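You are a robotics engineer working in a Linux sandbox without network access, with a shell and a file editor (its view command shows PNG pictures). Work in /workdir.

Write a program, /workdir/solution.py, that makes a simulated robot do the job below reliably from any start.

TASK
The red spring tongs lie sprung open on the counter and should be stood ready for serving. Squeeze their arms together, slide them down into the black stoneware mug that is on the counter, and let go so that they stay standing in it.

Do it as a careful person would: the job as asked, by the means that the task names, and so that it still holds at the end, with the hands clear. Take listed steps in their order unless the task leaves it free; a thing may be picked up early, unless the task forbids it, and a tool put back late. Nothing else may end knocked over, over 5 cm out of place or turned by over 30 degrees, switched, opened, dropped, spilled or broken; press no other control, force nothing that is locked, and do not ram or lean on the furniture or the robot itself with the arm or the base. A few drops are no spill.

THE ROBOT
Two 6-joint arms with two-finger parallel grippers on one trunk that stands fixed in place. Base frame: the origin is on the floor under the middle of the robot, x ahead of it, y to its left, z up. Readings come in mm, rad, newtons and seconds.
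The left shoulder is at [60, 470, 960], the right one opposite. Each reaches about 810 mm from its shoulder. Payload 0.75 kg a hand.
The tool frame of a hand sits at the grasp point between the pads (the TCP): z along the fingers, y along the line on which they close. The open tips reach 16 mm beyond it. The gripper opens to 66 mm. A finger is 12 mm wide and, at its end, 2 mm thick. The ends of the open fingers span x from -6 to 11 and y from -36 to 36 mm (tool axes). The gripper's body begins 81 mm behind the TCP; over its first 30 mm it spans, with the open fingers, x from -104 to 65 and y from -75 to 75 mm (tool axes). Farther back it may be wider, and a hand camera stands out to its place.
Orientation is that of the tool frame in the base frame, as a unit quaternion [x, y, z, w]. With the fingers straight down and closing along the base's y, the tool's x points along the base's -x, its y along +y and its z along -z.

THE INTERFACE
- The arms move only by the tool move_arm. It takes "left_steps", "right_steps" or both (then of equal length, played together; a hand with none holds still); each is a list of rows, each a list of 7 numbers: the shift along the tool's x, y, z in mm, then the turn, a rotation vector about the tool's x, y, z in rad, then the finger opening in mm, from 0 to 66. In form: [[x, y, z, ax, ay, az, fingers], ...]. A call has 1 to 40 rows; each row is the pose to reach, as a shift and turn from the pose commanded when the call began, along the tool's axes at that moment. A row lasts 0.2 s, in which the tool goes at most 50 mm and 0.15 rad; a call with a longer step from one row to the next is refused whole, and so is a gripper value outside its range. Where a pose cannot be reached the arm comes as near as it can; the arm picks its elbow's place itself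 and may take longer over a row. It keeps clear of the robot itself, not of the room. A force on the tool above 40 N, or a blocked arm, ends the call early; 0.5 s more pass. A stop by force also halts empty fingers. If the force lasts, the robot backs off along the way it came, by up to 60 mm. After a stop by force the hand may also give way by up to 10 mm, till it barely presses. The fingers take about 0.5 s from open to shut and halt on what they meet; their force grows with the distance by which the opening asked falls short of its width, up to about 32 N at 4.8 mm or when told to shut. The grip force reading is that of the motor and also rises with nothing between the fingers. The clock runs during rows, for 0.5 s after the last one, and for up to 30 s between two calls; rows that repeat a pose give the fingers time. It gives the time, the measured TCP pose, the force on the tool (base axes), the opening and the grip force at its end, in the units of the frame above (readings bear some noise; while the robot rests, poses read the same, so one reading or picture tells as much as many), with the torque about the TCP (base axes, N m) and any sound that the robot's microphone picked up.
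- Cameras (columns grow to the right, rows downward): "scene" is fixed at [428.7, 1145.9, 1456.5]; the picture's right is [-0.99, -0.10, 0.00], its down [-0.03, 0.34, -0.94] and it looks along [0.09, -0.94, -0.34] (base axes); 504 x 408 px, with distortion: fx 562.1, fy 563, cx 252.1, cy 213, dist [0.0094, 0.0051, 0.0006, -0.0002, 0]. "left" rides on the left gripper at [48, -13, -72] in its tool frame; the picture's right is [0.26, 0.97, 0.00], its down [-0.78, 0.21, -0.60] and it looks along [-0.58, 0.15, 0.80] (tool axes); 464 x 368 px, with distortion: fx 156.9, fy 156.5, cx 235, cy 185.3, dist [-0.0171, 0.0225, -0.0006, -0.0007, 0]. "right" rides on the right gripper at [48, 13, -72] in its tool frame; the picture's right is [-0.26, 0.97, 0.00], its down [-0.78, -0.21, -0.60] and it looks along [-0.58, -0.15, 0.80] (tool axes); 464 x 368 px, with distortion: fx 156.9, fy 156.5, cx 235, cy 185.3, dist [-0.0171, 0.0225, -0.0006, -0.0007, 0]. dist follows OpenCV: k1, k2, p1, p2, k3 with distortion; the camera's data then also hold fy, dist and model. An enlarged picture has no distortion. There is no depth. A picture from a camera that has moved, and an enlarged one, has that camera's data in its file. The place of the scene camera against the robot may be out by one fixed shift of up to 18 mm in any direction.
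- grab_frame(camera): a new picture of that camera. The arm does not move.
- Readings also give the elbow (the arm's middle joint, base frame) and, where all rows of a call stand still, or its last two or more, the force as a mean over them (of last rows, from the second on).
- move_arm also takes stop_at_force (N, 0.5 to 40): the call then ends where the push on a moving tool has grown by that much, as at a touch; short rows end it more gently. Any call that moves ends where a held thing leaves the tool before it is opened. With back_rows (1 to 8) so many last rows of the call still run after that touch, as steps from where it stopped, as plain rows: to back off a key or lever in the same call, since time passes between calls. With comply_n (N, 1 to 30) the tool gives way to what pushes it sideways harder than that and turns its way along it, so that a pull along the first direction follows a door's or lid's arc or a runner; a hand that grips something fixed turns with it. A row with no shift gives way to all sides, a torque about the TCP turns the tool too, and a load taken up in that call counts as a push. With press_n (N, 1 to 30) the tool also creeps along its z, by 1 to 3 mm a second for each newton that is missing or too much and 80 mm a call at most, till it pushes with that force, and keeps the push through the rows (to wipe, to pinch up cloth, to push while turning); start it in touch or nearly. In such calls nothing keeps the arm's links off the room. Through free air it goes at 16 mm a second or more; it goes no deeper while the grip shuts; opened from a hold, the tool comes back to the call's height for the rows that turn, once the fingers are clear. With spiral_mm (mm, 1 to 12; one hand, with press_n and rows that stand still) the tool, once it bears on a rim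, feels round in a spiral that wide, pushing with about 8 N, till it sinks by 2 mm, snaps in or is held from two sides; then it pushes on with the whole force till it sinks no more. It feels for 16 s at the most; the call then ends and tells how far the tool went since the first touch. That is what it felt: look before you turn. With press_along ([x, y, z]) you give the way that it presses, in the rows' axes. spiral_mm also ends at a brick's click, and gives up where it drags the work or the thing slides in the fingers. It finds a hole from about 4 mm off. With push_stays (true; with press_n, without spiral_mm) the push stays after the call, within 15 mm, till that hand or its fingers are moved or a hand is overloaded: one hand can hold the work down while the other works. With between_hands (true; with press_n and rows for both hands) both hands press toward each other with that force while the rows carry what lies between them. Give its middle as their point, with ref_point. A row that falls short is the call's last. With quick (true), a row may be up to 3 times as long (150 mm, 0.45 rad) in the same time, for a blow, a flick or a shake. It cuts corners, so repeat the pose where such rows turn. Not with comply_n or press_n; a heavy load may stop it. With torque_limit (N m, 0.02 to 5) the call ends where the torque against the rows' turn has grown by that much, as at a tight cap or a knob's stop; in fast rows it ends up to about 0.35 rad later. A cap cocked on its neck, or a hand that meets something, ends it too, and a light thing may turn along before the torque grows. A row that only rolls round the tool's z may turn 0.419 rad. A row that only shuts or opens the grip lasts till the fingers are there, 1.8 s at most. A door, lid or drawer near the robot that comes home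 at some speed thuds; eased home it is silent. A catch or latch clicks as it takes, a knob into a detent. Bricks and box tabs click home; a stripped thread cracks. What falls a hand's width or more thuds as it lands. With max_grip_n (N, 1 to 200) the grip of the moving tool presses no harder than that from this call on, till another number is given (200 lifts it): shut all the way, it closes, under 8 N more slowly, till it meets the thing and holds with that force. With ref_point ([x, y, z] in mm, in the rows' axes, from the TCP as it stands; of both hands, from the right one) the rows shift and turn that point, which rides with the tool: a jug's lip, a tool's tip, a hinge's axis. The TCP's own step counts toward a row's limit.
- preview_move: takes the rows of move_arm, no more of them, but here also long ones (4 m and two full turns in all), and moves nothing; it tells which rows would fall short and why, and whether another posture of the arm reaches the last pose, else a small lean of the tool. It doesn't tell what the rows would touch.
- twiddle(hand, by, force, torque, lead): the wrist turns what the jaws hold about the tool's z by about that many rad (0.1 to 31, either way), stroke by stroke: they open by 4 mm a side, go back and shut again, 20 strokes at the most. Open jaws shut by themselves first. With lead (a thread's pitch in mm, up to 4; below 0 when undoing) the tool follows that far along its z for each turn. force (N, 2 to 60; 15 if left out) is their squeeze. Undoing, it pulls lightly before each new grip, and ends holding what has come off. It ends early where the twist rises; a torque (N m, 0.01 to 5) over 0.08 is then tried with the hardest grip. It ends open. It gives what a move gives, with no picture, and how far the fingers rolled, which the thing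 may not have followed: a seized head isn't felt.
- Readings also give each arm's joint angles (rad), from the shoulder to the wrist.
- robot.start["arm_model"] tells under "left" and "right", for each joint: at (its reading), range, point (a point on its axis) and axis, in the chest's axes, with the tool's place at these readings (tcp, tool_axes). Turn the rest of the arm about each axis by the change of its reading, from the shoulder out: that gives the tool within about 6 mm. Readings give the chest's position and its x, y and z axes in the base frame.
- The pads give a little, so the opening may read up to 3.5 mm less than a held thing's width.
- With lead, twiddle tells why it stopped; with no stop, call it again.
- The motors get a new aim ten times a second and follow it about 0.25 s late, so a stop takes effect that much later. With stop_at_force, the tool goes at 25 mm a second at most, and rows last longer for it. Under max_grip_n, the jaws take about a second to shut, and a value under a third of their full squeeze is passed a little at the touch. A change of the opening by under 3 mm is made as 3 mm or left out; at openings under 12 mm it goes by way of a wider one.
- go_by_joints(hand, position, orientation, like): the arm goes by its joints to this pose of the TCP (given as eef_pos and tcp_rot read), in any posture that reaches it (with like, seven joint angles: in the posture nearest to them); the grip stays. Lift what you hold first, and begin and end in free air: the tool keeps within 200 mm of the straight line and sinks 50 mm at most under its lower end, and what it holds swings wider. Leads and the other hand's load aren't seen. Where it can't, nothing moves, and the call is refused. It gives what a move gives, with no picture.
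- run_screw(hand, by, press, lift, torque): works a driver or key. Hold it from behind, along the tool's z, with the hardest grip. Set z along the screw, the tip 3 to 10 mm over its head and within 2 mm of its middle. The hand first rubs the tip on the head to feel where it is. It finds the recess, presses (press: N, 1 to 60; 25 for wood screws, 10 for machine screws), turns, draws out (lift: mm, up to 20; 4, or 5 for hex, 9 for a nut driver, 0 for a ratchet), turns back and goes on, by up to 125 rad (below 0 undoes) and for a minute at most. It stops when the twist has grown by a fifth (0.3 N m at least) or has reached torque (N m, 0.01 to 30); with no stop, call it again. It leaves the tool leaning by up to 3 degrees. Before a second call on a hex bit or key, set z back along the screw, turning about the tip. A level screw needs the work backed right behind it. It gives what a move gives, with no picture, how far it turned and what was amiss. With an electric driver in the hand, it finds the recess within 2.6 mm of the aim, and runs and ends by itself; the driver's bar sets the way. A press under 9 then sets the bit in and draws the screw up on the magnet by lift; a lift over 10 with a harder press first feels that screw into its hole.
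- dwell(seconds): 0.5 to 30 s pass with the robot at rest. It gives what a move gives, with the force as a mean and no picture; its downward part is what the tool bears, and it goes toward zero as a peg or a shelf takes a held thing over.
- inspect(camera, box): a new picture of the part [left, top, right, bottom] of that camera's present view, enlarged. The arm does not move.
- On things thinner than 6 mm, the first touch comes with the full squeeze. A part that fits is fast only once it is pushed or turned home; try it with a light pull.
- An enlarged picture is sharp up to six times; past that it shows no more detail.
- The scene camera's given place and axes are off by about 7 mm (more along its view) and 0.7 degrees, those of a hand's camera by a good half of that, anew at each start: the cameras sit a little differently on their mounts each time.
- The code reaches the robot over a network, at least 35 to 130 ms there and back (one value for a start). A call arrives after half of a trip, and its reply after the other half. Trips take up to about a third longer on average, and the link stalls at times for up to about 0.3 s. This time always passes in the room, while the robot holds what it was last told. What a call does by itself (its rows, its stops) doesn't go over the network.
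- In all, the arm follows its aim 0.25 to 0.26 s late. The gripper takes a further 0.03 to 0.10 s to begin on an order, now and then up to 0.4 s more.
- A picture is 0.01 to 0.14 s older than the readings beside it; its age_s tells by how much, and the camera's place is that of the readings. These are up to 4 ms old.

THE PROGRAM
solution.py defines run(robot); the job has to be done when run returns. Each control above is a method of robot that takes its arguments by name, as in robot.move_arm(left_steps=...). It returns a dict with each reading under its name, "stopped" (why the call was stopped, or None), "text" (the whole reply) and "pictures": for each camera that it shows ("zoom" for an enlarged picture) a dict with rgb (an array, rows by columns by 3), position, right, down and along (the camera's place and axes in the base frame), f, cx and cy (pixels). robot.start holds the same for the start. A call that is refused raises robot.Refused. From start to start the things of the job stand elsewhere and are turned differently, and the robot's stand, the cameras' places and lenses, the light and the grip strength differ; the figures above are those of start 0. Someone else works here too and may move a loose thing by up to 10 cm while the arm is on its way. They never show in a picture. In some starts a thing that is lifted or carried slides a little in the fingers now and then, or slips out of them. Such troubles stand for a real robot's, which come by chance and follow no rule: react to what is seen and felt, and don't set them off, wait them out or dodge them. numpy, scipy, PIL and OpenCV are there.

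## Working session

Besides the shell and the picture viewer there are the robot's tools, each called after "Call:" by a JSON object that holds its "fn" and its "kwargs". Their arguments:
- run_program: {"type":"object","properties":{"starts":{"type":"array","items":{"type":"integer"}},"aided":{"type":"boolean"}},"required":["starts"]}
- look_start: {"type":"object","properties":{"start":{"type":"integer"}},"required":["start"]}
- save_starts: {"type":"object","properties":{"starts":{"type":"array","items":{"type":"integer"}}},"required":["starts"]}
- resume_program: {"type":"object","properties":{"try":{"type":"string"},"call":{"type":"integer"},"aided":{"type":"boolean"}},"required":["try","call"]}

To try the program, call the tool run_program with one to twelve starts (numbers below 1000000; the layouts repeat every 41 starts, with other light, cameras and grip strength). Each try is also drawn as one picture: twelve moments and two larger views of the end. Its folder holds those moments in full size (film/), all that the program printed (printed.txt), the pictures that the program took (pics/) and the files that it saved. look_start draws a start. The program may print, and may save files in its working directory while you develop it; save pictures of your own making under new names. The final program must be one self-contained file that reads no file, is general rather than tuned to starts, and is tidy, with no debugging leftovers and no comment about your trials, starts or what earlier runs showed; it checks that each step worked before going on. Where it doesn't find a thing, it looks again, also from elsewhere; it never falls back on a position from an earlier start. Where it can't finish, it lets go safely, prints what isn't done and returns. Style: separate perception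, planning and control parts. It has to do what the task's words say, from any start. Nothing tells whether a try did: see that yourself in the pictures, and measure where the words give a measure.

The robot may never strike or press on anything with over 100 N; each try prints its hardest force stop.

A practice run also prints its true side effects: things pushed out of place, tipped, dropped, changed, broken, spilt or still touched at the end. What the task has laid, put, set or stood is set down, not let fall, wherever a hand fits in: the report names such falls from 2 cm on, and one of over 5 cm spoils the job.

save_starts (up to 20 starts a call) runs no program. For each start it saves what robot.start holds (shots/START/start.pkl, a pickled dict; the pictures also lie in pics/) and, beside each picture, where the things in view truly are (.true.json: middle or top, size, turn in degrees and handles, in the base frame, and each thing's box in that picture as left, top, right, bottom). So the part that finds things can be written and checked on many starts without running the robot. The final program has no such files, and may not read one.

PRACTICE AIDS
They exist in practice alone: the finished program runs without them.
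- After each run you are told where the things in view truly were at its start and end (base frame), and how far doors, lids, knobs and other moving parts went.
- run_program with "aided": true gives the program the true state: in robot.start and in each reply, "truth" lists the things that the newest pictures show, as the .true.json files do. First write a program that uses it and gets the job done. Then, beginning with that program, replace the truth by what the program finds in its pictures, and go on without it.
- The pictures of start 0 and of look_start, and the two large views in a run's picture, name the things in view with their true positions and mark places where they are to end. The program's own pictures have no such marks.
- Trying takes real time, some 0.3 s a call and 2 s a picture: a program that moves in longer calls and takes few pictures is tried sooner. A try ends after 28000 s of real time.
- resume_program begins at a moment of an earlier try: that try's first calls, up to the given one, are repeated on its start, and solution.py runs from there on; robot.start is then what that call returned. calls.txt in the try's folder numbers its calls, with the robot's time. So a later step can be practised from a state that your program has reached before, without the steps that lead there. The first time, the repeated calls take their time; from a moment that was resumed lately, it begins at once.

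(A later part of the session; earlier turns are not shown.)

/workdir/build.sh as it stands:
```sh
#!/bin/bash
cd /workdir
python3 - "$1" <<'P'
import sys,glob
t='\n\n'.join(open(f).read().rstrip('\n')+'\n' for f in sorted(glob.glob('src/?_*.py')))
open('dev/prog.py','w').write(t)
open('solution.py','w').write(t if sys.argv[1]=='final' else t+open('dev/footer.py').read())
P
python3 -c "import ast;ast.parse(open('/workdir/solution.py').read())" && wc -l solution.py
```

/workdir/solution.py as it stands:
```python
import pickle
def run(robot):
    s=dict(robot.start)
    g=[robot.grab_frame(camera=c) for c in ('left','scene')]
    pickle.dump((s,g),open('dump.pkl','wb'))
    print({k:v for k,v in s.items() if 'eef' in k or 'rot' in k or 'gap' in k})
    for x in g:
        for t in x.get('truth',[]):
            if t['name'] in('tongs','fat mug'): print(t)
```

```bash
cd /workdir; ./build.sh final; diff solution.py final_v1.py && echo same; wc -l src/*; cat src/a_head.py src/b_see.py
```

```text
1813 solution.py
same
  144 src/a_head.py
  587 src/b_see.py
  481 src/c_plan.py
  146 src/d_control.py
  451 src/e_job.py
 1809 total
"""Stand the red spring tongs, tips down, in the black mug.

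A hand squeezes the tongs' arms together, turns them upright and lowers them into the mug while
the other hand's camera watches. Tongs that lie badly are first dragged nearer or rolled flat, and
where no arm reaches both things, the first lays the tongs down within reach of the second.
Lengths are in mm, angles in rad, places in the base frame.
"""
import copy
import math
from dataclasses import dataclass, replace
from enum import Enum
from functools import cached_property
from itertools import islice, product

import cv2
import numpy as np
from scipy.optimize import least_squares
from scipy.spatial.transform import Rotation

# ======================================================================================
# Geometry and the shapes of things
# ======================================================================================

UP = np.array([0.0, 0.0, 1.0])
DEG = math.pi / 180
COUNTER_Z = 920.0
SEARCH_X, SEARCH_Y = (270.0, 860.0), (-480.0, 560.0)
EDGE_X = np.arange(240, 500, 2.0)

# The tongs' frame sits in the pivot: x towards the tips, y the way the arms spread.
TONGS_LENGTH = 260.0
TONGS_HALF_HEIGHT = 15.0
LYING_Z = COUNTER_Z + TONGS_HALF_HEIGHT
ARM_ROOT, ARM_HALF_THICKNESS = 6.3, 2.0
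SPREAD_OPEN, SPREAD_STANDING, SPREAD_SHUT = 0.113, 0.1, -0.012
SLEEVE = ((16.5, 9.5), (160.0, 8.8))
HEAD = ((203, 3), (206, 6), (214, 9), (224, 13.5), (235, 15), (247, 13), (256, 8), (260, 3))
FOOTPRINT = np.array([(x, side * (ARM_ROOT + x * SPREAD_OPEN), 0)
                      for x in np.linspace(-20, TONGS_LENGTH, 15) for side in (-1, 0, 1)])

# The mug's frame sits in the middle of its foot; the profile lists (height, radius).
MUG_PROFILE = ((0, 29.0), (16, 42.8), (44, 50.2), (72, 50.3), (82, 49.0), (92, 46.0))
MUG_HEIGHT, MUG_RADIUS, MUG_MOUTH, MUG_FLOOR = 92.0, 50.5, 43.25, 4.0

# One finger as (x, y beyond the pad, z) corners in the tool frame.
FINGER = np.array([(x, y, z) for z, xs, ys in ((16, (-6, 9), (0, 3)), (-42, (-28, 28), (3, 29)),
                                               (-62, (-24, 24), (6, 30)))
                   for x in xs for y in ys], float)
HAND_CAMERA = np.array([48.0, 0.0, -72.0])


def unit(v):
    return v / np.maximum(np.linalg.norm(v, axis=-1, keepdims=True), 1e-9)


def turn(axis, angle):
    """Rotation matrices about x, y or z (axis 0, 1 or 2) for any array of angles."""
    angle = np.asarray(angle, float)
    i, j = (axis + 1) % 3, (axis + 2) % 3
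    out = np.zeros(angle.shape + (3, 3))
    out[..., axis, axis] = 1
    out[..., i, i] = out[..., j, j] = np.cos(angle)
    out[..., j, i] = np.sin(angle)
    out[..., i, j] = -np.sin(angle)
    return out


def rotation(vector):
    return Rotation.from_rotvec(vector).as_matrix()


def rotation_vector(matrix):
    return Rotation.from_matrix(matrix).as_rotvec()


def wrapped(angle):
    return (angle + math.pi) % (2 * math.pi) - math.pi


def grid(*ranges):
    """Every combination of the given values, as one flat array for each range."""
    return [g.ravel() for g in np.meshgrid(*ranges, indexing="ij")]


def lattice(*ranges):
    """Every combination of the given values, one in each row."""
    return np.stack(grid(*ranges), -1)


@dataclass(frozen=True)
class Pose:
    """A place and axes, or a whole array of them."""
    p: np.ndarray
    R: np.ndarray

    def __matmul__(self, other):
        return Pose(self.p + (self.R @ other.p[..., None])[..., 0], self.R @ other.R)

    def __getitem__(self, index):
        return Pose(self.p[index], self.R[index])

    def inverse(self):
        back = np.swapaxes(self.R, -1, -2)
        return Pose(-(back @ self.p[..., None])[..., 0], back)

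    def place(self, points):
        """Points given in this frame, as (..., n, 3) in the outer frame."""
        return self.p[..., None, :] + np.asarray(points, float) @ np.swapaxes(self.R, -1, -2)

    def along(self, distance):
        return self.p + self.R[..., 0] * distance

    def shifted(self, shift):
        place = self.p + shift
        return Pose(place, np.broadcast_to(self.R, place.shape + (3,)))


def swung(pose, station, spin):
    """Tongs turned by rotation vectors in their own axes, about the point at `station`."""
    axes = pose.R @ rotation(spin)
    return Pose(pose.along(station) - axes[..., 0] * station, axes)


def lying(x, y, heading):
    """Poses of tongs that lie on the counter with their middle at x, y."""
    axes = turn(2, heading)
    middle = np.stack(np.broadcast_arrays(x, y, LYING_Z), -1)
    return Pose(middle - axes[..., 0] * TONGS_LENGTH / 2, axes)


# Tongs that have come to rest on the flat of one arm, in the frame of tongs that lie on both.
ON_SIDE = Pose(UP * (ARM_ROOT + ARM_HALF_THICKNESS - TONGS_HALF_HEIGHT),
               turn(1, -SPREAD_OPEN) @ turn(0, math.pi / 2))


def heading_of(pose):
    return math.atan2(pose.R[1, 0], pose.R[0, 0])


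def on_counter(tongs):
    """The nearest pose of tongs that lie flat on the counter."""
    return lying(*tongs.along(TONGS_LENGTH / 2)[:2], heading_of(tongs))


# ======================================================================================
# Perception
# ======================================================================================

# The share of a thing's outline that must be found to take a closer look, to believe it, and to
# do without the closer look.
TONGS_HINT, TONGS_SEEN, TONGS_SURE = 0.3, 0.5, 0.75
MUG_HINT, MUG_SEEN, MUG_SURE = 0.45, 0.55, 0.75
HELD_HINT, HELD_SEEN = 0.3, 0.45
EDGE_SEEN = 0.7


class Camera:
    """The place and lens of the camera that took a picture."""

    def __init__(self, picture):
        self.height, self.width = picture["rgb"].shape[:2]
        self.eye = np.asarray(picture["position"], float)
        self.axes = np.array([picture["right"], picture["down"], picture["along"]], float).T
        self.focal = np.array([picture["f"], picture.get("fy", picture["f"])], float)
        self.centre = np.array([picture["cx"], picture["cy"]], float)
        self.lens = np.asarray(picture["dist"], float) if "dist" in picture else np.zeros(5)

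    def moved(self, motion):
        camera = copy.copy(self)
        camera.eye, camera.axes = motion.place([self.eye])[0], motion.R @ self.axes
        return camera

    def project(self, points):
        """Pixels of points; those far outside the lens's field land far outside the picture."""
        local = (points - self.eye) @ self.axes
        depth = np.maximum(local[..., 2], 1e-3)
        x, y = local[..., 0] / depth, local[..., 1] / depth
        k1, k2, p1, p2, k3 = self.lens
        outside = x * x + y * y > 6
        r2 = np.minimum(x * x + y * y, 3.6)
        radial = 1 + r2 * (k1 + r2 * (k2 + r2 * k3))
        bent = np.stack([x * radial + 2 * p1 * x * y + p2 * (r2 + 2 * x * x),
                         y * radial + 2 * p2 * x * y + p1 * (r2 + 2 * y * y)], -1)
        return np.where(outside[..., None], -1e4, bent * self.focal + self.centre)

    def rays(self, pixels):
        matrix = np.array([[self.focal[0], 0, self.centre[0]], [0, self.focal[1], self.centre[1]],
                           [0, 0, 1]])
        flat = cv2.undistortPoints(np.asarray(pixels, float).reshape(-1, 1, 2), matrix, self.lens)
        return np.c_[flat[:, 0], np.ones(len(flat))] @ self.axes.T

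    def pixels_per_mm(self, points):
        return self.focal[0] / np.maximum((points - self.eye) @ self.axes[:, 2], 20)

    def box(self, points, margin):
        """The part of the picture that shows points with `margin` mm round them, or None."""
        around = points[:, None] + margin * unit(lattice(*[(-1, 0, 1)] * 3))
        pixels = self.project(around.reshape(-1, 3))
        if pixels.min() < -9e3:
            return None
        size = (self.width, self.height)
        low, high = np.clip(pixels.min(0), 0, size), np.clip(pixels.max(0), 0, size)
        return [int(v) for v in (*low, *high)] if (high - low).min() > 12 else None


class View(Camera):
    """A picture with its camera; `fingers` are the corners of what is known to block it."""

    def __init__(self, picture, fingers=()):
        super().__init__(picture)
        self.rgb = np.asarray(picture["rgb"], np.float32)
        self.clear = np.ones((self.height, self.width), np.float32)
        for corners in fingers:
            self.block(corners)

    def block(self, corners, blocked=True):
        share = np.linspace(0, 1, 9)[:, None, None, None]
        cloud = (corners[:, None] * share + corners[None] * (1 - share)).reshape(-1, 3)
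        pixels = self.project(cloud)
        pixels = pixels[np.abs(pixels).max(1) < 5000]
        if len(pixels) > 2:
            hull = cv2.convexHull(pixels.astype(np.int32))
            cv2.fillConvexPoly(self.clear, hull, int(not blocked))

    def block_mug(self, mug):
        """Leave out what the mug's wall hides."""
        self.block(mug.place(MugModel.CORNERS))
        self.block(mug.place(MugModel.CORNERS[-12:] * (0.9, 0.9, 1)), blocked=False)

    def without(self, centres, radii):
        """A copy of the view that leaves out what these balls cover."""
        view = copy.copy(self)
        view.clear = self.clear.copy()
        for pixel, radius in zip(self.project(centres), radii * self.pixels_per_mm(centres)):
            cv2.circle(view.clear, pixel.astype(int).tolist(), int(radius), 0, -1)
        return view

    def block_broad_red(self, width):
        """Leave out red things over `width` pixels across: the tongs don't show against them."""
        solid = cv2.morphologyEx(self.red, cv2.MORPH_CLOSE, np.ones((5, 5), np.uint8))
        cores = (cv2.distanceTransform(solid, cv2.DIST_L2, 3) > width / 2).astype(np.uint8)
        if cores.any():
            self.clear[cv2.distanceTransform(1 - cores, cv2.DIST_L2, 3) < width / 2 + 4] = 0

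    def sample(self, image, pixels):
        """Bilinear values of an image at pixels, its border carried on outside."""
        u = np.clip(pixels[..., 0], 0, self.width - 1.001)
        v = np.clip(pixels[..., 1], 0, self.height - 1.001)
        i, j = v.astype(int), u.astype(int)
        a, b = v - i, u - j
        if image.ndim == 3:
            a, b = a[..., None], b[..., None]
        return ((image[i, j] * (1 - b) + image[i, j + 1] * b) * (1 - a)
                + (image[i + 1, j] * (1 - b) + image[i + 1, j + 1] * b) * a)

    def nearest(self, image, pixels):
        return image[np.clip(pixels[..., 1] + 0.5, 0, self.height - 1).astype(int),
                     np.clip(pixels[..., 0] + 0.5, 0, self.width - 1).astype(int)]

    def shows(self, pixels):
        inside = ((pixels > 1) & (pixels < (self.width - 2, self.height - 2))).all(-1)
        return inside & (self.nearest(self.clear, pixels) > 0)

    @cached_property
    def redness(self):
        """Near 0.6 on the tongs' silicone in light or shade, near 0 on counter, steel and wood."""
        r, g, b = np.moveaxis(cv2.GaussianBlur(self.rgb, (0, 0), 0.6), -1, 0)
        return np.clip((r - g - 1.5 * np.maximum(g - b, 0)) / (r + 25), 0.05, 0.6)

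    @cached_property
    def red(self):
        return (self.redness > 0.33).astype(np.uint8)

    @cached_property
    def distance_to_red(self):
        return cv2.distanceTransform(1 - self.red, cv2.DIST_L2, 3)

    @cached_property
    def tone(self):
        """Colours on a log scale, so that edges count alike in shade and in glare."""
        return np.log(cv2.GaussianBlur(self.rgb, (0, 0), 0.9) + 14)


@dataclass(frozen=True)
class Sighting:
    """A thing as one picture shows it; `match` is the share of its outline that was found."""
    pose: Pose
    match: float
    spread: float = 0.0
    on_side: bool = False


def best_apart(scores, features, count):
    """Indices of the highest scores whose features differ by at least 1 from those before."""
    scores, chosen = scores.copy(), []
    while len(chosen) < count and len(scores) and scores.max() > -np.inf:
        chosen.append(int(scores.argmax()))
        scores[np.linalg.norm(features - features[chosen[-1]], axis=1) < 1] = -np.inf
    return chosen


def find_edges(view, response, pixels, normals, reach):
    """Offset and strength of the best edge within `reach` pixels along each normal."""
    steps = np.arange(-reach - 1, reach + 1.01, 0.5)
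    strength = response(pixels[:, None] + steps[:, None] * normals[:, None])
    steps = steps[2:-2]
    middle, before, after = strength[:, 1:-1], strength[:, :-2], strength[:, 2:]
    peaks = np.where((middle >= before) & (middle > after), middle, 0)
    at = (np.sqrt(np.maximum(peaks, 0)) * np.exp(-0.5 * (steps / reach) ** 2)).argmax(1)
    at = np.arange(len(pixels)), at
    bend = np.minimum(before[at] + after[at] - 2 * middle[at], -1e-6)
    offset = steps[at[1]] + np.clip(0.25 * (before[at] - after[at]) / bend, -0.25, 0.25)
    found = pixels + offset[:, None] * normals
    along = np.array([-1.5, 0, 1.5])[:, None] * (normals[:, ::-1] * (1, -1))[:, None]
    skew = np.maximum(response(found[:, None] + along), response(found[:, None] - along))[:, 0] / 3
    return offset, peaks[at] * view.shows(found) * (skew < 0.5 * peaks[at])


def fit_outline(view, model, sigma, reaches):
    """Move a model until its outline lies on the picture's edges; `sigma` holds its state near 0.
    Blur may widen the outline all round by about the model's BLOOM pixels.

    Returns the state and the share of the outline in view that lies on an edge."""
    scaled, match = np.zeros(len(sigma) + 1), 0.0
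    state = scaled[:-1] * sigma
    for reach in reaches:
        place, normals, response = model.outline(view, state)
        pixels = view.project(place(state))
        shown = view.shows(pixels)
        if shown.sum() < 12:
            return state, 0.0
        offset, strength = find_edges(view, response, pixels + scaled[-1] * model.BLOOM * normals,
                                      normals, reach)
        trust = np.minimum(strength, 1.0) * (strength > 0.3) * shown
        slope = [((view.project(place(state + nudge)) - pixels) * normals).sum(1) * 1e3
                 for nudge in np.diag(sigma) * 1e-3]
        slope = np.stack(slope + [np.full(len(pixels), model.BLOOM)], 1) * shown[:, None]
        step = np.zeros(len(scaled))
        for _ in range(4):
            miss = (offset - slope @ step) / (0.4 * reach)
            weight = trust / (1 + miss ** 2) ** 2 / (0.6 * reach) ** 2
            step = np.linalg.solve((slope.T * weight) @ slope + np.eye(len(scaled)),
                                   (slope.T * weight) @ offset - scaled)
        scaled = scaled + step
        state = scaled[:-1] * sigma
        on_edge = (trust > 0) & (np.abs(offset - slope @ step)
                                 < np.maximum(view.pixels_per_mm(place(state)), 1.3))
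        match = on_edge.sum() / max(shown.sum(), 0.5 * len(shown))
    return state, float(match)
< truncated lines 359-444 >
...ices) > 1 else []


def tongs_scores(view, poses, spread, slack):
    """For many poses at once: red along both arms (to within `slack` mm), and none beside them."""
    stations = np.array([0, 30, 55, 80, 105, 130, 150, 220, 248.0])
    half = np.where(stations > 0, ARM_ROOT + stations * spread, 0)
    arms = poses.place([(x, side * y, 0) for side in (-1, 1) for x, y in zip(stations, half)])
    pixels = view.project(arms)
    shown = view.shows(pixels)
    gap = view.nearest(view.distance_to_red, pixels) / (1 + slack * view.pixels_per_mm(arms))
    hits = (np.exp(-gap ** 2) * shown).sum(1)

    spine = poses.place([(x, 0, 0) for x in stations])
    across = unit(np.cross(poses.R[:, None, :, 0], spine - view.eye))
    local = np.abs(across @ poses.R)
    width = (local[..., 1] * half + local[..., 2] * TONGS_HALF_HEIGHT + 6 + slack)[..., None]
    red = view.red * view.clear
    flanks = [view.nearest(red, view.project(spine + side * width * across)) for side in (-1, 1)]
    beyond = poses.place([(-32 - slack, 0, 0), (181, half[-2], 0), (181, -half[-2], 0),
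                          (270 + slack, half[-1], 0), (270 + slack, -half[-1], 0)])
    stray = 2.0 * np.maximum(*flanks).sum(1) + view.nearest(red, view.project(beyond)).sum(1)
    return (hits - stray) / np.maximum(shown.sum(1), 12)


def on_red(view, poses, spread, slack):
    """Those of many poses that have red near at least half of six points on the arms."""
    probes = poses.place([(x, side * (ARM_ROOT + x * spread), 0)
                          for x in (45, 135, 235) for side in (-1, 1)])
    pixels = view.project(probes)
    hits = view.nearest(view.distance_to_red, pixels) < 1 + slack * view.pixels_per_mm(probes)
    return poses[(hits & view.shows(pixels)).sum(1) >= 3]


def fit_tongs(view, poses, spread, sigma, slack, tries):
    """The best fit of the tongs' outline, begun from the most promising of many poses."""
    best = Sighting(None, 0.0)
    if not len(poses.p):
        return best
    scores = tongs_scores(view, poses, spread, slack)
    ends = view.project(poses.place([(40, 0, 0), (TONGS_LENGTH, 0, 0)])).reshape(-1, 4)
    scale = view.pixels_per_mm(poses.along(TONGS_LENGTH / 2))
    for i in best_apart(scores, ends / (4 * slack * scale[scores.argmax()]), tries):
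        if scores[i] < 0.2:
            break
        wide = float(np.clip(2.5 * slack * scale[i], 4, 20))
        model = TongsModel(poses[i], spread)
        reaches = (wide, wide, wide, 0.6 * wide, 0.6 * wide, 3, 3, 2, 2)
        state, match = fit_outline(view, model, sigma, reaches)
        if match > best.match:
            best = Sighting(model.pose(state), match, spread + state[6])
        if best.match > 0.85:
            break
    return best


def find_lying_tongs(view, direction=np.zeros(3)):
    """Search the whole counter for the open tongs. For tongs on their side, the pose given is that
    of tongs which lie flat in the same place; from above their two ends look alike, so they are
    taken not to point against `direction`."""
    x, y = grid(np.arange(*SEARCH_X, 8.0), np.arange(*SEARCH_Y, 8.0))
    middles = np.c_[x, y, np.full(len(x), LYING_Z)]
    pixels = view.project(middles)
    near = view.nearest(view.distance_to_red, pixels) < 2 + 40 * view.pixels_per_mm(middles)
    spot, heading = grid(np.flatnonzero(near & (pixels[:, 0] > -9e3)), np.arange(0, 360, 5) * DEG)
    poses = lying(x[spot], y[spot], heading)
    sigma = (40, 40, 20, 4 * DEG, 4 * DEG, 10 * DEG, 0.01)
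    flat = fit_tongs(view, on_red(view, poses, SPREAD_OPEN, 7), SPREAD_OPEN, sigma, 6, 10)
    if flat.match > TONGS_SURE:
        return flat
    sigma = (40, 40, 15, 4 * DEG, 10 * DEG, 4 * DEG, 0.01)
    poses = poses[poses.R[..., 0] @ direction >= 0] @ ON_SIDE
    side = fit_tongs(view, on_red(view, poses, SPREAD_OPEN, 7), SPREAD_OPEN, sigma, 6, 10)
    if side.match <= flat.match:
        return flat
    return replace(side, pose=on_counter(side.pose), on_side=True)


def find_neighbours(view, tongs, edge):
    """Points of the counter round the lying tongs that show the outline of a pale thing."""
    points = tongs.place(lattice(np.arange(-80, TONGS_LENGTH + 81, 4), np.arange(-108, 109, 4),
                                 [-TONGS_HALF_HEIGHT]))
    points = points[view.shows(view.project(points)) & (points[:, 0] > edge + 60)]
    patch = np.ones((7, 7), np.uint8)
    clear = cv2.erode(view.clear, patch, iterations=3) > 0
    light = cv2.morphologyEx(view.tone.min(-1), cv2.MORPH_OPEN, patch)
    dark = cv2.erode(np.where(clear, view.tone.max(-1), np.inf).astype(np.float32), patch)
    points = points[view.nearest(light - dark, view.project(points)) > 0.5]
    return points[(np.linalg.norm(points[:, None] - points, axis=-1) < 15).sum(1) > 3]


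def track_lying_tongs(view, guess, station):
    """Fit the open tongs close to a guess. From close by their distance shows badly, so their
    place along themselves follows the picture only in part, and the counter gives their height
    at `station`."""
    along, across, swing = grid([-8, 0, 8], np.arange(-18, 19, 3.0), np.arange(-8, 9, 2) * DEG)
    poses = swung(guess, TONGS_LENGTH / 2, swing[:, None] * UP)
    poses = poses.shifted(np.c_[along, across] @ guess.R[:, :2].T)
    sigma = (12, 12, 5, 3 * DEG, 3 * DEG, 6 * DEG, 0.006)
    seen = fit_tongs(view, poses, SPREAD_OPEN, sigma, 3, 4)
    if seen.pose is None:
        return seen
    moved = guess.inverse() @ seen.pose
    change = moved.along(TONGS_LENGTH / 2) - (TONGS_LENGTH / 2, 0, 0)
    if np.linalg.norm(change) > 28 or abs(heading_of(moved)) > 7 * DEG:
        return Sighting(None, 0.0)
    pose = seen.pose.shifted(-0.6 * change[0] * guess.R[:, 0])
    return replace(seen, pose=pose.shifted(UP * (LYING_Z - pose.along(station)[2])))


def find_held_tongs(view, guess, doubt, play):
    """Fit the squeezed tongs within `doubt` mm of a guess; between the pads, they may have swung
    by as much as `play`."""
    middle = guess.along(TONGS_LENGTH / 2)
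    view.block_broad_red(44 * view.pixels_per_mm(middle))
    sight = unit(middle - view.eye)
    side = unit(np.cross(sight, guess.R[:, 0]))
    steps = np.arange(-doubt, doubt + 1, 6.0)
    shifts = lattice(steps, steps, np.array([-0.6, 0, 0.6]) * doubt)
    shifts = shifts @ np.array([side, np.cross(side, sight), sight])
    spins = lattice([0], np.arange(-play, play + DEG, 6 * DEG), np.array([-6, 0, 6]) * DEG)
    spin, shift = grid(np.arange(len(spins)), np.arange(len(shifts)))
    poses = swung(guess, TONGS_LENGTH / 2, spins)[spin].shifted(shifts[shift])
    sigma = (20, 20, 20, 4 * DEG, 6 * DEG, 4 * DEG, 0.004)
    return fit_tongs(view, on_red(view, poses, SPREAD_SHUT, 5), SPREAD_SHUT, sigma, 4, 8)


def shows_tips(view, tongs):
    """Whether the heads of squeezed tongs in this pose are red all along, or pink with glare."""
    pixels = view.project(tongs.along(np.linspace(212, 252, 9)[:, None]))
    return (view.nearest(view.redness, pixels) > 0.18).mean() > 0.85


def find_standing_tongs(view, mug):
    """Fit open tongs that stand in the mug, leaning any way."""
    view.block_broad_red(60 * view.pixels_per_mm(mug.p + UP * TONGS_LENGTH / 2))
    view.block_mug(mug)
    way, lean, foot, roll = grid(np.arange(0, 360, 8) * DEG, np.arange(0, 41, 3) * DEG, [0, 12, 24],
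                                 np.arange(0, 180, 30) * DEG)
    axes = turn(2, way) @ turn(1, math.pi / 2 + lean) @ turn(0, roll)
    tips = UP * (MUG_FLOOR + 4) - turn(2, way)[..., 0] * foot[:, None]
    poses = mug @ Pose(tips - axes[..., 0] * TONGS_LENGTH, axes)
    sigma = (8, 8, 8, 15 * DEG, 4 * DEG, 4 * DEG, 0.02)
    return fit_tongs(view, poses, SPREAD_STANDING, sigma, 5, 6)


class MugModel:
    """The upright mug near a given pose; the state is its shift and its lean."""
    BLOOM = 0.0
    HEIGHTS = np.linspace(0, MUG_HEIGHT, 47)
    RADII = np.interp(HEIGHTS, *np.array(MUG_PROFILE).T)
    CORNERS = np.array([(r * math.cos(a), r * math.sin(a), z) for z, r in MUG_PROFILE
                        for a in np.arange(12) * 30 * DEG])

    def __init__(self, pose):
        self.start = pose

    def pose(self, state):
        return Pose(self.start.p + state[:3], rotation([state[3], state[4], 0]) @ self.start.R)

    @classmethod
    def contour(cls, eyes, count):
        """Points and outward normals of the silhouette, then of the mouth, seen from `eyes`."""
        angles = (np.arange(count) + 0.5) * 2 * math.pi / count
        circle = np.c_[np.cos(angles), np.sin(angles), np.zeros(count)]
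        sight = UP * MUG_HEIGHT / 2 - eyes
        ahead = unit(sight)
        side = unit(np.cross(ahead, UP))
        normals = (circle[:, :1] * side[:, None] + circle[:, 1:2] * np.cross(side, ahead)[:, None]
                   - (ahead * 55 / np.linalg.norm(sight, axis=1)[:, None])[:, None])
        level = np.linalg.norm(normals[..., :2], axis=-1, keepdims=True)
        support = level * cls.RADII + normals[..., 2:] * cls.HEIGHTS
        weight = np.exp((support - support.max(-1, keepdims=True)) / 0.25)
        weight /= weight.sum(-1, keepdims=True)
        body = np.concatenate([normals[..., :2] / level * (weight @ cls.RADII)[..., None],
                               (weight @ cls.HEIGHTS)[..., None]], -1)
        mouth = np.broadcast_to(circle * MUG_MOUTH + UP * MUG_HEIGHT, body.shape)
        outward = np.cross(mouth - eyes[:, None], np.cross(UP, circle))
        outward *= np.sign((outward * circle).sum(-1, keepdims=True))
        return np.concatenate([body, mouth], 1), np.concatenate([normals, outward], 1)

    def outline(self, view, state, count=48):
        pose = self.pose(state)
        points, normals = self.contour(pose.inverse().place([view.eye]), count)
        normals = unit((normals[0] @ pose.R.T @ view.axes)[:, :2])

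        def response(line):
            tone = view.sample(view.tone, line)
            rise = tone[:, 2:] - tone[:, :-2]
            either = np.sqrt((rise ** 2).mean(-1)) + np.abs(rise[..., 0] - rise[..., 2])
            return np.vstack([either[:count], rise[count:].mean(-1)]) / 0.06

        return lambda s: self.pose(s).place(points[0]), normals, response


def mouth_darkness(view, places):
    """How much darker the mouth of a mug at each place is than the counter round it."""
    angles = np.arange(10) * 36 * DEG
    circle = np.c_[np.cos(angles), np.sin(angles), np.zeros(10)]
    grey = view.tone.mean(-1)
    mouth = view.nearest(grey, view.project(places[:, None] + circle * 24 + UP * MUG_HEIGHT))
    around = view.nearest(grey, view.project(places[:, None] + circle * 110))
    return np.median(around, 1) - np.median(mouth, 1)


def mug_scores(view, places):
    """For many places at once: edges along the mug's outline, and a dark mouth."""
    points, normals = MugModel.contour(view.eye - places, 16)
    pixels = view.project(places[:, None] + points)
    normals = unit((normals @ view.axes)[..., :2])
    size = np.median(view.pixels_per_mm(places)) * MUG_RADIUS
    soft = cv2.GaussianBlur(view.tone.mean(-1), (0, 0), max(0.8, size / 25))
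    slope = view.nearest(np.dstack(np.gradient(soft)[::-1]) * max(1.2, size / 25), pixels)
    steep = np.linalg.norm(slope, axis=-1)
    facing = (slope * normals).sum(-1) / (steep + 1e-6)
    facing[:, 16:] = np.maximum(facing[:, 16:], 0)
    shown = view.shows(pixels)
    edges = (facing ** 4 * steep / (steep + 0.03) * shown).sum(1) / np.maximum(shown.sum(1), 24)
    return edges + 0.15 * np.clip(mouth_darkness(view, places), -1, 1)


def find_mug(view, guess=None, doubt=0.0):
    """Search the counter for the mug, all over or within `doubt` mm of a guess."""
    step = 2 if guess is None else max(2, int(view.pixels_per_mm(guess) * 3))
    pixels = lattice(np.arange(0, view.width, step), np.arange(0, view.height, step))
    grey = view.tone.mean(-1)
    dark = grey < cv2.blur(grey, (40 * step + 1, 40 * step + 1)) - 0.1
    rays = view.rays(pixels[view.nearest(dark, pixels) & view.shows(pixels)])
    rays = rays[rays[:, 2] < -0.02]
    places = np.vstack([view.eye + rays * (COUNTER_Z + MUG_HEIGHT + off - view.eye[2]) / rays[:, 2:]
                        for off in (-24, -8, 8, 24)]) - UP * MUG_HEIGHT
    if guess is None:
        low, high = np.array([SEARCH_X, SEARCH_Y]).T
        places = places[((places[:, :2] > low) & (places[:, :2] < high)).all(1)]
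    else:
        places = places[np.linalg.norm((places - guess)[:, :2], axis=1) < doubt]
    if len(places):
        places = places[mouth_darkness(view, places) > 0.2]
    best = Sighting(None, 0.0)
    if not len(places):
        return best
    for i in best_apart(mug_scores(view, places), places / 40, 8):
        wide = float(np.clip(8 * view.pixels_per_mm(places[i]), 3, 16))
        model = MugModel(Pose(places[i], np.eye(3)))
        state, match = fit_outline(view, model, (40, 40, 25, 3 * DEG, 3 * DEG),
                                   (wide, wide, 0.6 * wide, 3, 2, 2))
        pose = model.pose(state)
        if match > best.match and mouth_darkness(view, pose.p[None])[0] > 0.2:
            best = Sighting(pose, match)
    return best


def mug_stays(mug, before, now):
    """Whether a camera that has not moved still shows the mug's outline where it was, if enough
    of it is in view to tell."""
    sigma = (1, 1, 1, 0.2 * DEG, 0.2 * DEG)
    earlier, later = (fit_outline(view, MugModel(mug), sigma, (2, 2))[1] for view in (before, now))
    return later > 0.7 * earlier or earlier < 0.3


@dataclass(frozen=True)
class Glimpse:
    """The held tongs and the camera's place, both in the mug's own frame; `clutter` is the share
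    of the tongs' way down that has something red behind it."""
    tongs: Pose
    eye: np.ndarray
    match: float
    clutter: float

    @classmethod
    def of(cls, view, mug, seen):
        tongs = seen.pose
        way = tongs.along(np.linspace(100, TONGS_LENGTH + 30, 20)[:, None])
        beside = 22 * unit(np.cross(tongs.R[:, 0], way - view.eye))
        red = np.maximum(*(view.nearest(view.red, view.project(way + s * beside)) for s in (-1, 1)))
        eye = mug.inverse().place([view.eye])[0]
        return cls(mug.inverse() @ tongs, eye, seen.match, float(red.mean()))


def corrected(tongs, station, sigma, glimpses):
    """A guess of the tongs in the mug's frame, shifted and turned about `station` to agree with
    the glimpses' lines of sight; `sigma` tells how far each may be off. Also gives the misfit."""
    ends = [(0, 0, 0), (TONGS_LENGTH, 0, 0)]

    def pose(state):
        return swung(tongs, station, np.r_[0, state[3:] * sigma[3:]]).shifted(state[:3] * sigma[:3])

    def misses(state):
        parts = [state]
        for glimpse in glimpses:
            seen = glimpse.tongs.place(ends)
            rays, miss = unit(seen - glimpse.eye), pose(state).place(ends) - seen
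            parts += [(np.cross(miss, rays) / [[7], [2.5]]).ravel(), (miss * rays).sum(1) / 40]
        return np.concatenate(parts)

    fit = least_squares(misses, np.zeros(5))
    return pose(fit.x), 2 * fit.cost
```

```bash
cd /workdir; cat src/e_job.py
```

```text
# ======================================================================================
# The job
# ======================================================================================

ROUNDS = 14
SURVEY = ((520, 170), (520, -120), (520, 380), (520, -330), (700, 50))
# How far the held tongs may be off (shift, swing between the pads, tilt across them): when they
# come to the mug, and after one step down.
UNSEEN = np.array([30, 30, 15, 20 * DEG, 5 * DEG])
FOLLOWED = np.array([4, 4, 4, 2 * DEG, 1.5 * DEG])
MISFIT, CLUTTER = 25.0, 0.2
# Tongs that lie nearer than CROWDED to another thing are first slid aside.
CROWDED = 25.0
DESCENT = (ENTRY_HEIGHT, MUG_HEIGHT + 14, MUG_HEIGHT - 24)


class Unfinished(Exception):
    """The job cannot be done."""


def ends_of(tongs):
    return tongs.place([(-20, 0, 0), (TONGS_LENGTH, 0, 0)])


class Job:
    """Ties perception, planning and control together, round by round."""

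    def __init__(self, robot):
        self.rig = Rig(robot)
        self.arms = self.rig.arms
        self.planner = Planner({hand: arm.kinematics for hand, arm in self.arms.items()})
        self.mug = None
        self.grasp = self.taken_at = None
        self.at_mug = False  # The tongs are held over the mug, or were let go in it.
        self.misled = False  # The last sighting was no use, so the next is to come from elsewhere.

    def do(self):
        for number in range(ROUNDS):
            try:
                if number > 0:
                    self.clear_hands()
                if self.round():
                    return
            except Setback as setback:
                print(f"Starting over: {setback}.")
        raise Unfinished("no attempt succeeded")

    def round(self):
        """Look, and carry out the next step with the tongs; True when they stand in the mug."""
        self.locate_mug()
        if self.planner.edge is None:
            self.planner.edge = self.locate_edge()
        if self.at_mug and self.stands():
            return True
        seen = self.locate_tongs()
        self.at_mug = False
        plan, tongs, neighbours = self.approach(seen)
        arm = self.arms[plan.hand]
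        print(f"The {plan.hand} hand is to {plan.step.value}.")
        if plan.step is Step.TOPPLE:
            self.topple(arm, plan, tongs)
        elif plan.step is Step.DRAG:
            self.straddle(arm, plan.grasp, tongs)
            self.drag(arm, plan.grasp, plan.shift)
        elif plan.step is Step.RELAY:
            self.pick(arm, plan.grasp, tongs, neighbours)
            self.lay_down(arm)
        else:
            self.pick(arm, plan.grasp, tongs, neighbours)
            self.stand(arm)
            return self.stands()
        return False

    # ---- Getting about

    def other(self, arm):
        return self.arms[other_hand(arm.hand)]

    def obstacles(self, arm):
        groups = [self.other(arm).balls(), ([self.rig.cameras["scene"].eye], [30.0])]
        if self.at_mug and arm.held is None and self.other(arm).held is None:
            groups.append(standing_room(self.mug))
        return joined(*groups)

    def travel(self, arm, joints):
        if np.abs(joints - arm.joints).max() > 0.05:
            arm.follow(self.planner.way(arm.hand, arm.joints, joints, arm.held, self.mug,
                                        self.obstacles(arm)))

    def travel_over(self, arm, tool):
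        """Travel to well above a tool pose at the counter."""
        above = self.planner.lifted(arm.hand, backed_off(tool, HOVER), 75, self.mug, arm.held)
        self.travel(arm, arm.kinematics.inverse(above))

    def rise(self, arm):
        if self.mug is not None and arm.tool.p[2] < CLEAR_Z:
            arm.line(self.planner.lifted(arm.hand, arm.tool, COUNTER_Z + 125 - arm.tool.p[2],
                                         self.mug, arm.held))

    def park(self, arm):
        self.travel(arm, self.planner.parking(arm.hand, self.rig.cameras["scene"].eye))

    def aim(self, arm, targets, distance, slope, bearings=None, unlike=()):
        """Turn a hand's camera on the targets; False if the arm has no place to do so from."""
        if bearings is None:
            towards = targets[0] - arm.kinematics.shoulder
            bearings = np.array([math.atan2(towards[1], towards[0])])
        joints = self.planner.viewpoint(arm.hand, targets, distance, slope, bearings,
                                        self.obstacles(arm), unlike)
        if joints is not None:
            self.travel(arm, joints)
        return joints is not None

    # ---- Finding things

    def cameras(self, hint=None, from_here=True):
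        """Camera after camera to look with: first from where they are, then from elsewhere."""
        if from_here:
            yield from ("scene", *HANDS)
        for x, y in SURVEY if hint is None else (hint[:2], *SURVEY):
            for hand in HANDS if y > 0 else HANDS[::-1]:
                arm = self.arms[hand]
                if arm.held is None:
                    if self.other(arm).held is None:
                        self.park(self.other(arm))
                    if self.aim(arm, np.array([[x, y, COUNTER_Z + 40]]), 350, 50 * DEG):
                        yield from (hand, "scene")
                        break

    def locate_mug(self):
        """Look until two viewpoints agree on the mug, or one bears out where it was."""
        found = [] if self.mug is None else [(self.mug, self.mug)]
        for name in self.cameras(self.mug):
            view = self.rig.look(name)
            seen = find_mug(view)
            if MUG_HINT < seen.match < MUG_SURE:
                seen = find_mug(self.rig.look(name, [seen.pose.p + UP * 45], 110), seen.pose.p, 50)
            if seen.match < MUG_SEEN:
                continue
            place = np.r_[seen.pose.p[:2], COUNTER_Z]
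            for earlier, eye in found:
                if np.linalg.norm(place - earlier) < 55 and np.linalg.norm(view.eye - eye) > 100:
                    nearer = np.linalg.norm(view.eye - place) < np.linalg.norm(eye - earlier)
                    self.mug = place if nearer else earlier
                    return
            found.append((place, view.eye))
        raise Unfinished("the mug was not found")

    def locate_edge(self):
        """Where the counter begins; if no view shows that, it is trusted only from the mug on."""
        votes = np.zeros(len(EDGE_X))
        for number, name in enumerate(islice(self.cameras(), 9)):
            votes += edge_votes(self.rig.look(name))
            if number >= 2 and votes.max() > EDGE_SEEN:
                return min(EDGE_X[votes.argmax()], self.mug[0])
        return self.mug[0] - MUG_RADIUS

    def locate_tongs(self):
        for name in self.cameras(from_here=not self.misled):
            seen = find_lying_tongs(self.rig.look(name))
            if TONGS_HINT < seen.match < TONGS_SURE:
                seen = find_lying_tongs(self.rig.look(name, ends_of(seen.pose), 70))
            if seen.match > TONGS_SEEN:
                return replace(seen, pose=on_counter(seen.pose))
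        raise Unfinished("the tongs were not found lying on the counter")

    def stands(self):
        """Whether a camera shows the tongs standing in the mug."""
        around = self.mug + np.outer([0, TONGS_LENGTH], UP)
        for name in islice(self.cameras(self.mug), 5):
            view = self.rig.look(name, around, 100)
            mug = find_mug(view, self.mug, 100)
            if mug.match > MUG_HINT and find_standing_tongs(view, mug.pose).match > TONGS_SEEN:
                return True
        return False

    # ---- Taking the tongs and laying them down

    def plan(self, seen):
        joints = {hand: arm.joints for hand, arm in self.arms.items()}
        plan = self.planner.plan(seen, self.mug, joints)
        if plan is None:
            self.misled = True
            raise Setback("the tongs or the mug seem to be out of reach")
        return plan

    def approach(self, seen):
        """Bring a hand over the tongs until its own camera's view bears out the plan.
        Gives the plan, the tongs' pose and what lies close to them."""
        plan = self.plan(seen)
        for _ in range(4):
            arm = self.arms[plan.hand]
            self.park(self.other(arm))
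            aimed = seen.pose @ plan.grasp.tool()
            self.travel_over(arm, aimed)
            view = self.rig.look(plan.hand)
            seen = find_lying_tongs(view, seen.pose.R[:, 0])
            self.misled = seen.match < TONGS_SEEN
            if self.misled:
                raise Setback("the tongs were not under the hand")
            plan = self.plan(seen)
            change = aimed.inverse() @ seen.pose @ plan.grasp.tool()
            if (plan.hand == arm.hand and np.linalg.norm(change.p) < 40
                    and np.linalg.norm(rotation_vector(change.R)) < 20 * DEG):
                return plan, seen.pose, find_neighbours(view, seen.pose, self.planner.edge)
        raise Setback("no steady view of the tongs")

    def straddle(self, arm, grasp, tongs):
        """Lower the fingers round both arms, looking on the way; gives the tongs as last seen."""
        heights = [HOVER, 22, 0]
        for _ in range(9):
            wanted = backed_off(grasp.tool(), heights[0])
            arm.line(tongs @ wanted, pace=15)
            seen = track_lying_tongs(self.rig.look(arm.hand), tongs, grasp.station)
            if seen.match < TONGS_SEEN:
                raise Setback("the tongs moved away from under the hand")
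            tongs = seen.pose
            miss = (tongs.inverse() @ arm.tool).p - wanted.p
            if (np.abs(miss) < (14, 5, 7 + heights[0] / 4)).all():
                heights.pop(0)
            if not heights:
                arm.grip(grasp.snug())
                arm.touch_down()
                return tongs
        raise Setback("the fingers did not settle round the tongs")

    def drag(self, arm, grasp, shift):
        """Pinch the tongs so lightly that their tips stay apart, and slide them along."""
        arm.grip(grasp.width(0.75 * SPREAD_OPEN) - 3)
        arm.line(arm.tool.shifted(shift + 3 * UP), pace=10)

    def topple(self, arm, plan, tongs):
        """Roll tongs that rest on one arm over onto both, with a push on the upper arm."""
        tool = (tongs @ plan.grasp.tool()).shifted(15 * UP)
        arm.line(backed_off(tool, HOVER), pace=15)
        arm.line(tool, pace=15)
        arm.line(tool.shifted(plan.shift), pace=10)

    def pick(self, arm, grasp, tongs, neighbours):
        """Squeeze the tongs' arms together, away from anything they might catch, and lift."""
        tongs = self.straddle(arm, grasp, tongs)
        if neighbour_gap(tongs.place(FOOTPRINT), neighbours) < CROWDED:
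            aside = self.planner.sidestep(arm.hand, arm.tool, tongs, self.mug, neighbours)
            self.drag(arm, grasp, aside)
        arm.grip(0)
        if not arm.squeezing:
            raise Setback("the fingers did not close on both arms of the tongs")
        self.grasp, self.taken_at, arm.held = grasp, arm.tool, grasp.held()
        self.rise(arm)

    def laying_pose(self, arm):
        """Where the other hand can take the tongs, else any free spot, else where they lay."""
        for spots, costs in (self.planner.relay_spots(other_hand(arm.hand), self.mug),
                             self.planner.free_spots(self.mug)):
            cost, tool = self.planner.laying(arm.hand, self.grasp, spots, costs, self.mug)
            if np.isfinite(cost):
                return tool
        return self.taken_at

    def lay_down(self, arm):
        self.draw_out(arm)
        self.at_mug = False
        self.park(self.other(arm))
        tool = self.laying_pose(arm)
        self.travel_over(arm, tool)
        arm.line(backed_off(tool, HOVER))
        arm.line(tool.shifted(8 * UP), pace=10)
        arm.touch_down()
        self.let_go(arm)

    def let_go(self, arm):
        """Open the fingers slowly and draw the hand clear of what was between them."""
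        arm.held = None
        arm.grip(OPEN, rows=10)
        if arm.gap < OPEN - 10:
            raise Setback("the fingers did not open")
        if self.at_mug:
            arm.line(self.planner.leaving(arm.hand, arm.tool, self.mug), pace=15)
        elif arm.tool.p[2] < COUNTER_Z + HOVER:
            arm.line(backed_off(arm.tool, HOVER))

    def clear_hands(self):
        """Put down whatever is held and fold both arms back."""
        for arm in self.arms.values():
            if arm.held is not None and arm.squeezing:
                self.lay_down(arm)
            elif arm.opening < OPEN or arm.gap < OPEN - 10:
                self.let_go(arm)
            self.rise(arm)
        for arm in self.arms.values():
            self.park(arm)

    # ---- Standing them in the mug

    def stand(self, arm):
        """Lower the squeezed tongs onto the mug's floor, let go and take the hand away."""
        descents = 0
        for _ in range(5):
            bearing, held = self.hold_over_mug(arm), arm.held
            camera = self.size_up(arm, bearing, descents)
            if camera is None:
                self.locate_mug()
            elif held.R[:, 0] @ arm.held.R[:, 0] > math.cos(14 * DEG):
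                if self.lower(arm, camera, bearing):
                    self.let_go(arm)
                    self.park(arm)
                    return
                self.draw_out(arm)
                descents += 1
        raise Setback("the tips could not be brought into the mug")

    def hold_over_mug(self, arm):
        """Bring the tongs upright over the mug; gives the hand's bearing."""
        cost, bearing, lean = self.planner.insertion(arm.hand, arm.held, self.mug)
        if not np.isfinite(cost):
            raise Setback("this hand does not reach the mug")
        self.park(self.other(arm))
        entry = upright(self.mug, bearing, lean, ENTRY_HEIGHT)
        self.travel(arm, arm.kinematics.inverse(entry @ arm.held.inverse()))
        self.at_mug = True
        return bearing

    def over_mug(self, arm):
        """The held tongs in the mug's frame, as the readings have them."""
        return (arm.tool @ arm.held).shifted(-self.mug)

    def adopt(self, arm, tongs):
        """Set the mug's place and the hold so that the readings agree with what was seen."""
        pinch = self.grasp.station
        self.mug = np.r_[((arm.tool @ arm.held).along(pinch) - tongs.along(pinch))[:2], COUNTER_Z]
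        arm.held = arm.tool.inverse() @ tongs.shifted(self.mug)

    def watch(self, camera):
        return self.rig.look(camera, self.mug + np.outer([20, ENTRY_HEIGHT + 220], UP), 95)

    def glimpse(self, arm, camera, tongs=None):
        """See the held tongs against the mug, near `tongs` in its frame if that much is known."""
        view = self.watch(camera)
        mug = find_mug(view, self.mug, 130)
        if mug.match < MUG_SEEN:
            return None
        if tongs is None:
            seen, enough = find_held_tongs(view, arm.tool @ arm.held, 60, 48 * DEG), HELD_SEEN
        else:
            seen, enough = find_held_tongs(view, mug.pose @ tongs, 36, 12 * DEG), HELD_HINT
        if seen.match < enough or not shows_tips(view, seen.pose):
            return None
        return Glimpse.of(view, mug.pose, seen)

    def sides(self, watcher, bearing):
        """Cameras on the room over the mug: the watcher's from side after side, then the scene."""
        targets, sights = self.mug + np.outer([150, 260, 370], UP), []
        bearings = bearing + np.array([-90, 90]) * DEG
        while len(sights) < 3 and self.aim(watcher, targets, 320, 32 * DEG, bearings, sights):
            sights.append(unit(targets[0] - watcher.tool.place([HAND_CAMERA])[0]))
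            yield watcher.hand
        yield "scene"

    def size_up(self, arm, bearing, descents):
        """See the held tongs against the mug from at least two sides if that can be done.
        Gives the camera that is left watching them, from a new side after each of the failed
        `descents`, or None if they were not seen."""
        watcher, tongs, glimpses, posts = self.other(arm), None, [], []
        for camera in self.sides(watcher, bearing):
            glimpse = self.glimpse(arm, camera, tongs)
            if glimpse is None:
                continue
            fitted, misfit = corrected(self.over_mug(arm), self.grasp.station, UNSEEN,
                                       [*glimpses, glimpse])
            if misfit > 2 * MISFIT:
                continue
            tongs = fitted
            glimpses.append(glimpse)
            if glimpse.match >= HELD_SEEN:
                posts.append((max(glimpse.clutter, CLUTTER), camera, watcher.joints))
            if len(glimpses) > 1 and min(post[0] for post in posts) <= CLUTTER:
                break
        if not posts:
            return None
        self.adopt(arm, tongs)
        _, camera, joints = sorted(posts, key=lambda post: post[0])[descents % len(posts)]
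        self.travel(watcher, joints)
        return camera

    def undisturbed(self, arm, mug, *views):
        """Whether the mug has kept its place between two views, as far as the arm lets it show."""
        centres, radii = arm.kinematics.balls(arm.joints)
        hidden = mug.place(centres - self.mug), radii + 20
        return mug_stays(mug, *(view.without(*hidden) for view in views))

    def lower(self, arm, camera, bearing):
        """Go down step by step while the tips stay over the mug's middle and the mug stays put."""
        cost, bearing, lean = self.planner.insertion(arm.hand, arm.held, self.mug,
                                                     bearing + np.arange(-12, 13, 6) * DEG)
        first = self.watch(camera)
        sighted = find_mug(first, self.mug, 100)
        if not np.isfinite(cost) or sighted.match < MUG_SEEN:
            return False
        heights, mug = list(DESCENT), sighted.pose
        for _ in range(8):
            wanted = upright(np.zeros(3), bearing, lean, heights[0])
            arm.line(wanted.shifted(self.mug) @ arm.held.inverse(), pace=12)
            view = self.watch(camera)
            if not self.undisturbed(arm, mug, first, view):
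                return False
            if heights[0] < MUG_HEIGHT:
                view.block_mug(mug)
            seen = find_held_tongs(view, mug @ self.over_mug(arm), 18, 6 * DEG)
            if seen.match < HELD_SEEN:
                return False
            tongs, misfit = corrected(self.over_mug(arm), self.grasp.station, FOLLOWED,
                                      [Glimpse.of(view, mug, seen)])
            if misfit > MISFIT:
                return False
            self.adopt(arm, tongs)
            miss = tongs.along(TONGS_LENGTH) - wanted.along(TONGS_LENGTH)
            if np.linalg.norm(miss[:2]) < 10 and miss[2] < 14:
                heights.pop(0)
            if not heights:
                bottom = upright(self.mug, bearing, lean, MUG_FLOOR - 4)
                return (self.sink(arm, bottom @ arm.held.inverse())
                        and self.undisturbed(arm, mug, first, self.watch(camera)))
        return False

    def sink(self, arm, tool):
        """Go the rest of the way down, the tips out of sight; False if the hand is held up."""
        for _ in range(2):
            arm.line(tool, pace=12)
            if arm.tool.p[2] < tool.p[2] + 5:
                break
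        return arm.tool.p[2] < tool.p[2] + 15

    def draw_out(self, arm):
        """Lift tongs that are held at the mug until their tips are well above its rim."""
        rise = ENTRY_HEIGHT - self.over_mug(arm).along(TONGS_LENGTH)[2]
        if self.at_mug and rise > 10:
            arm.line(arm.tool.shifted(rise * UP), pace=15)


def run(robot):
    job = Job(robot)
    try:
        job.do()
        print("Done: the tongs stand in the mug.")
    except Unfinished as reason:
        print(f"Not done: the tongs were not stood in the mug, because {reason}.")
    for _ in range(3):
        try:
            return job.clear_hands()
        except Setback as setback:
            print(f"The hands are not yet clear: {setback}.")
```

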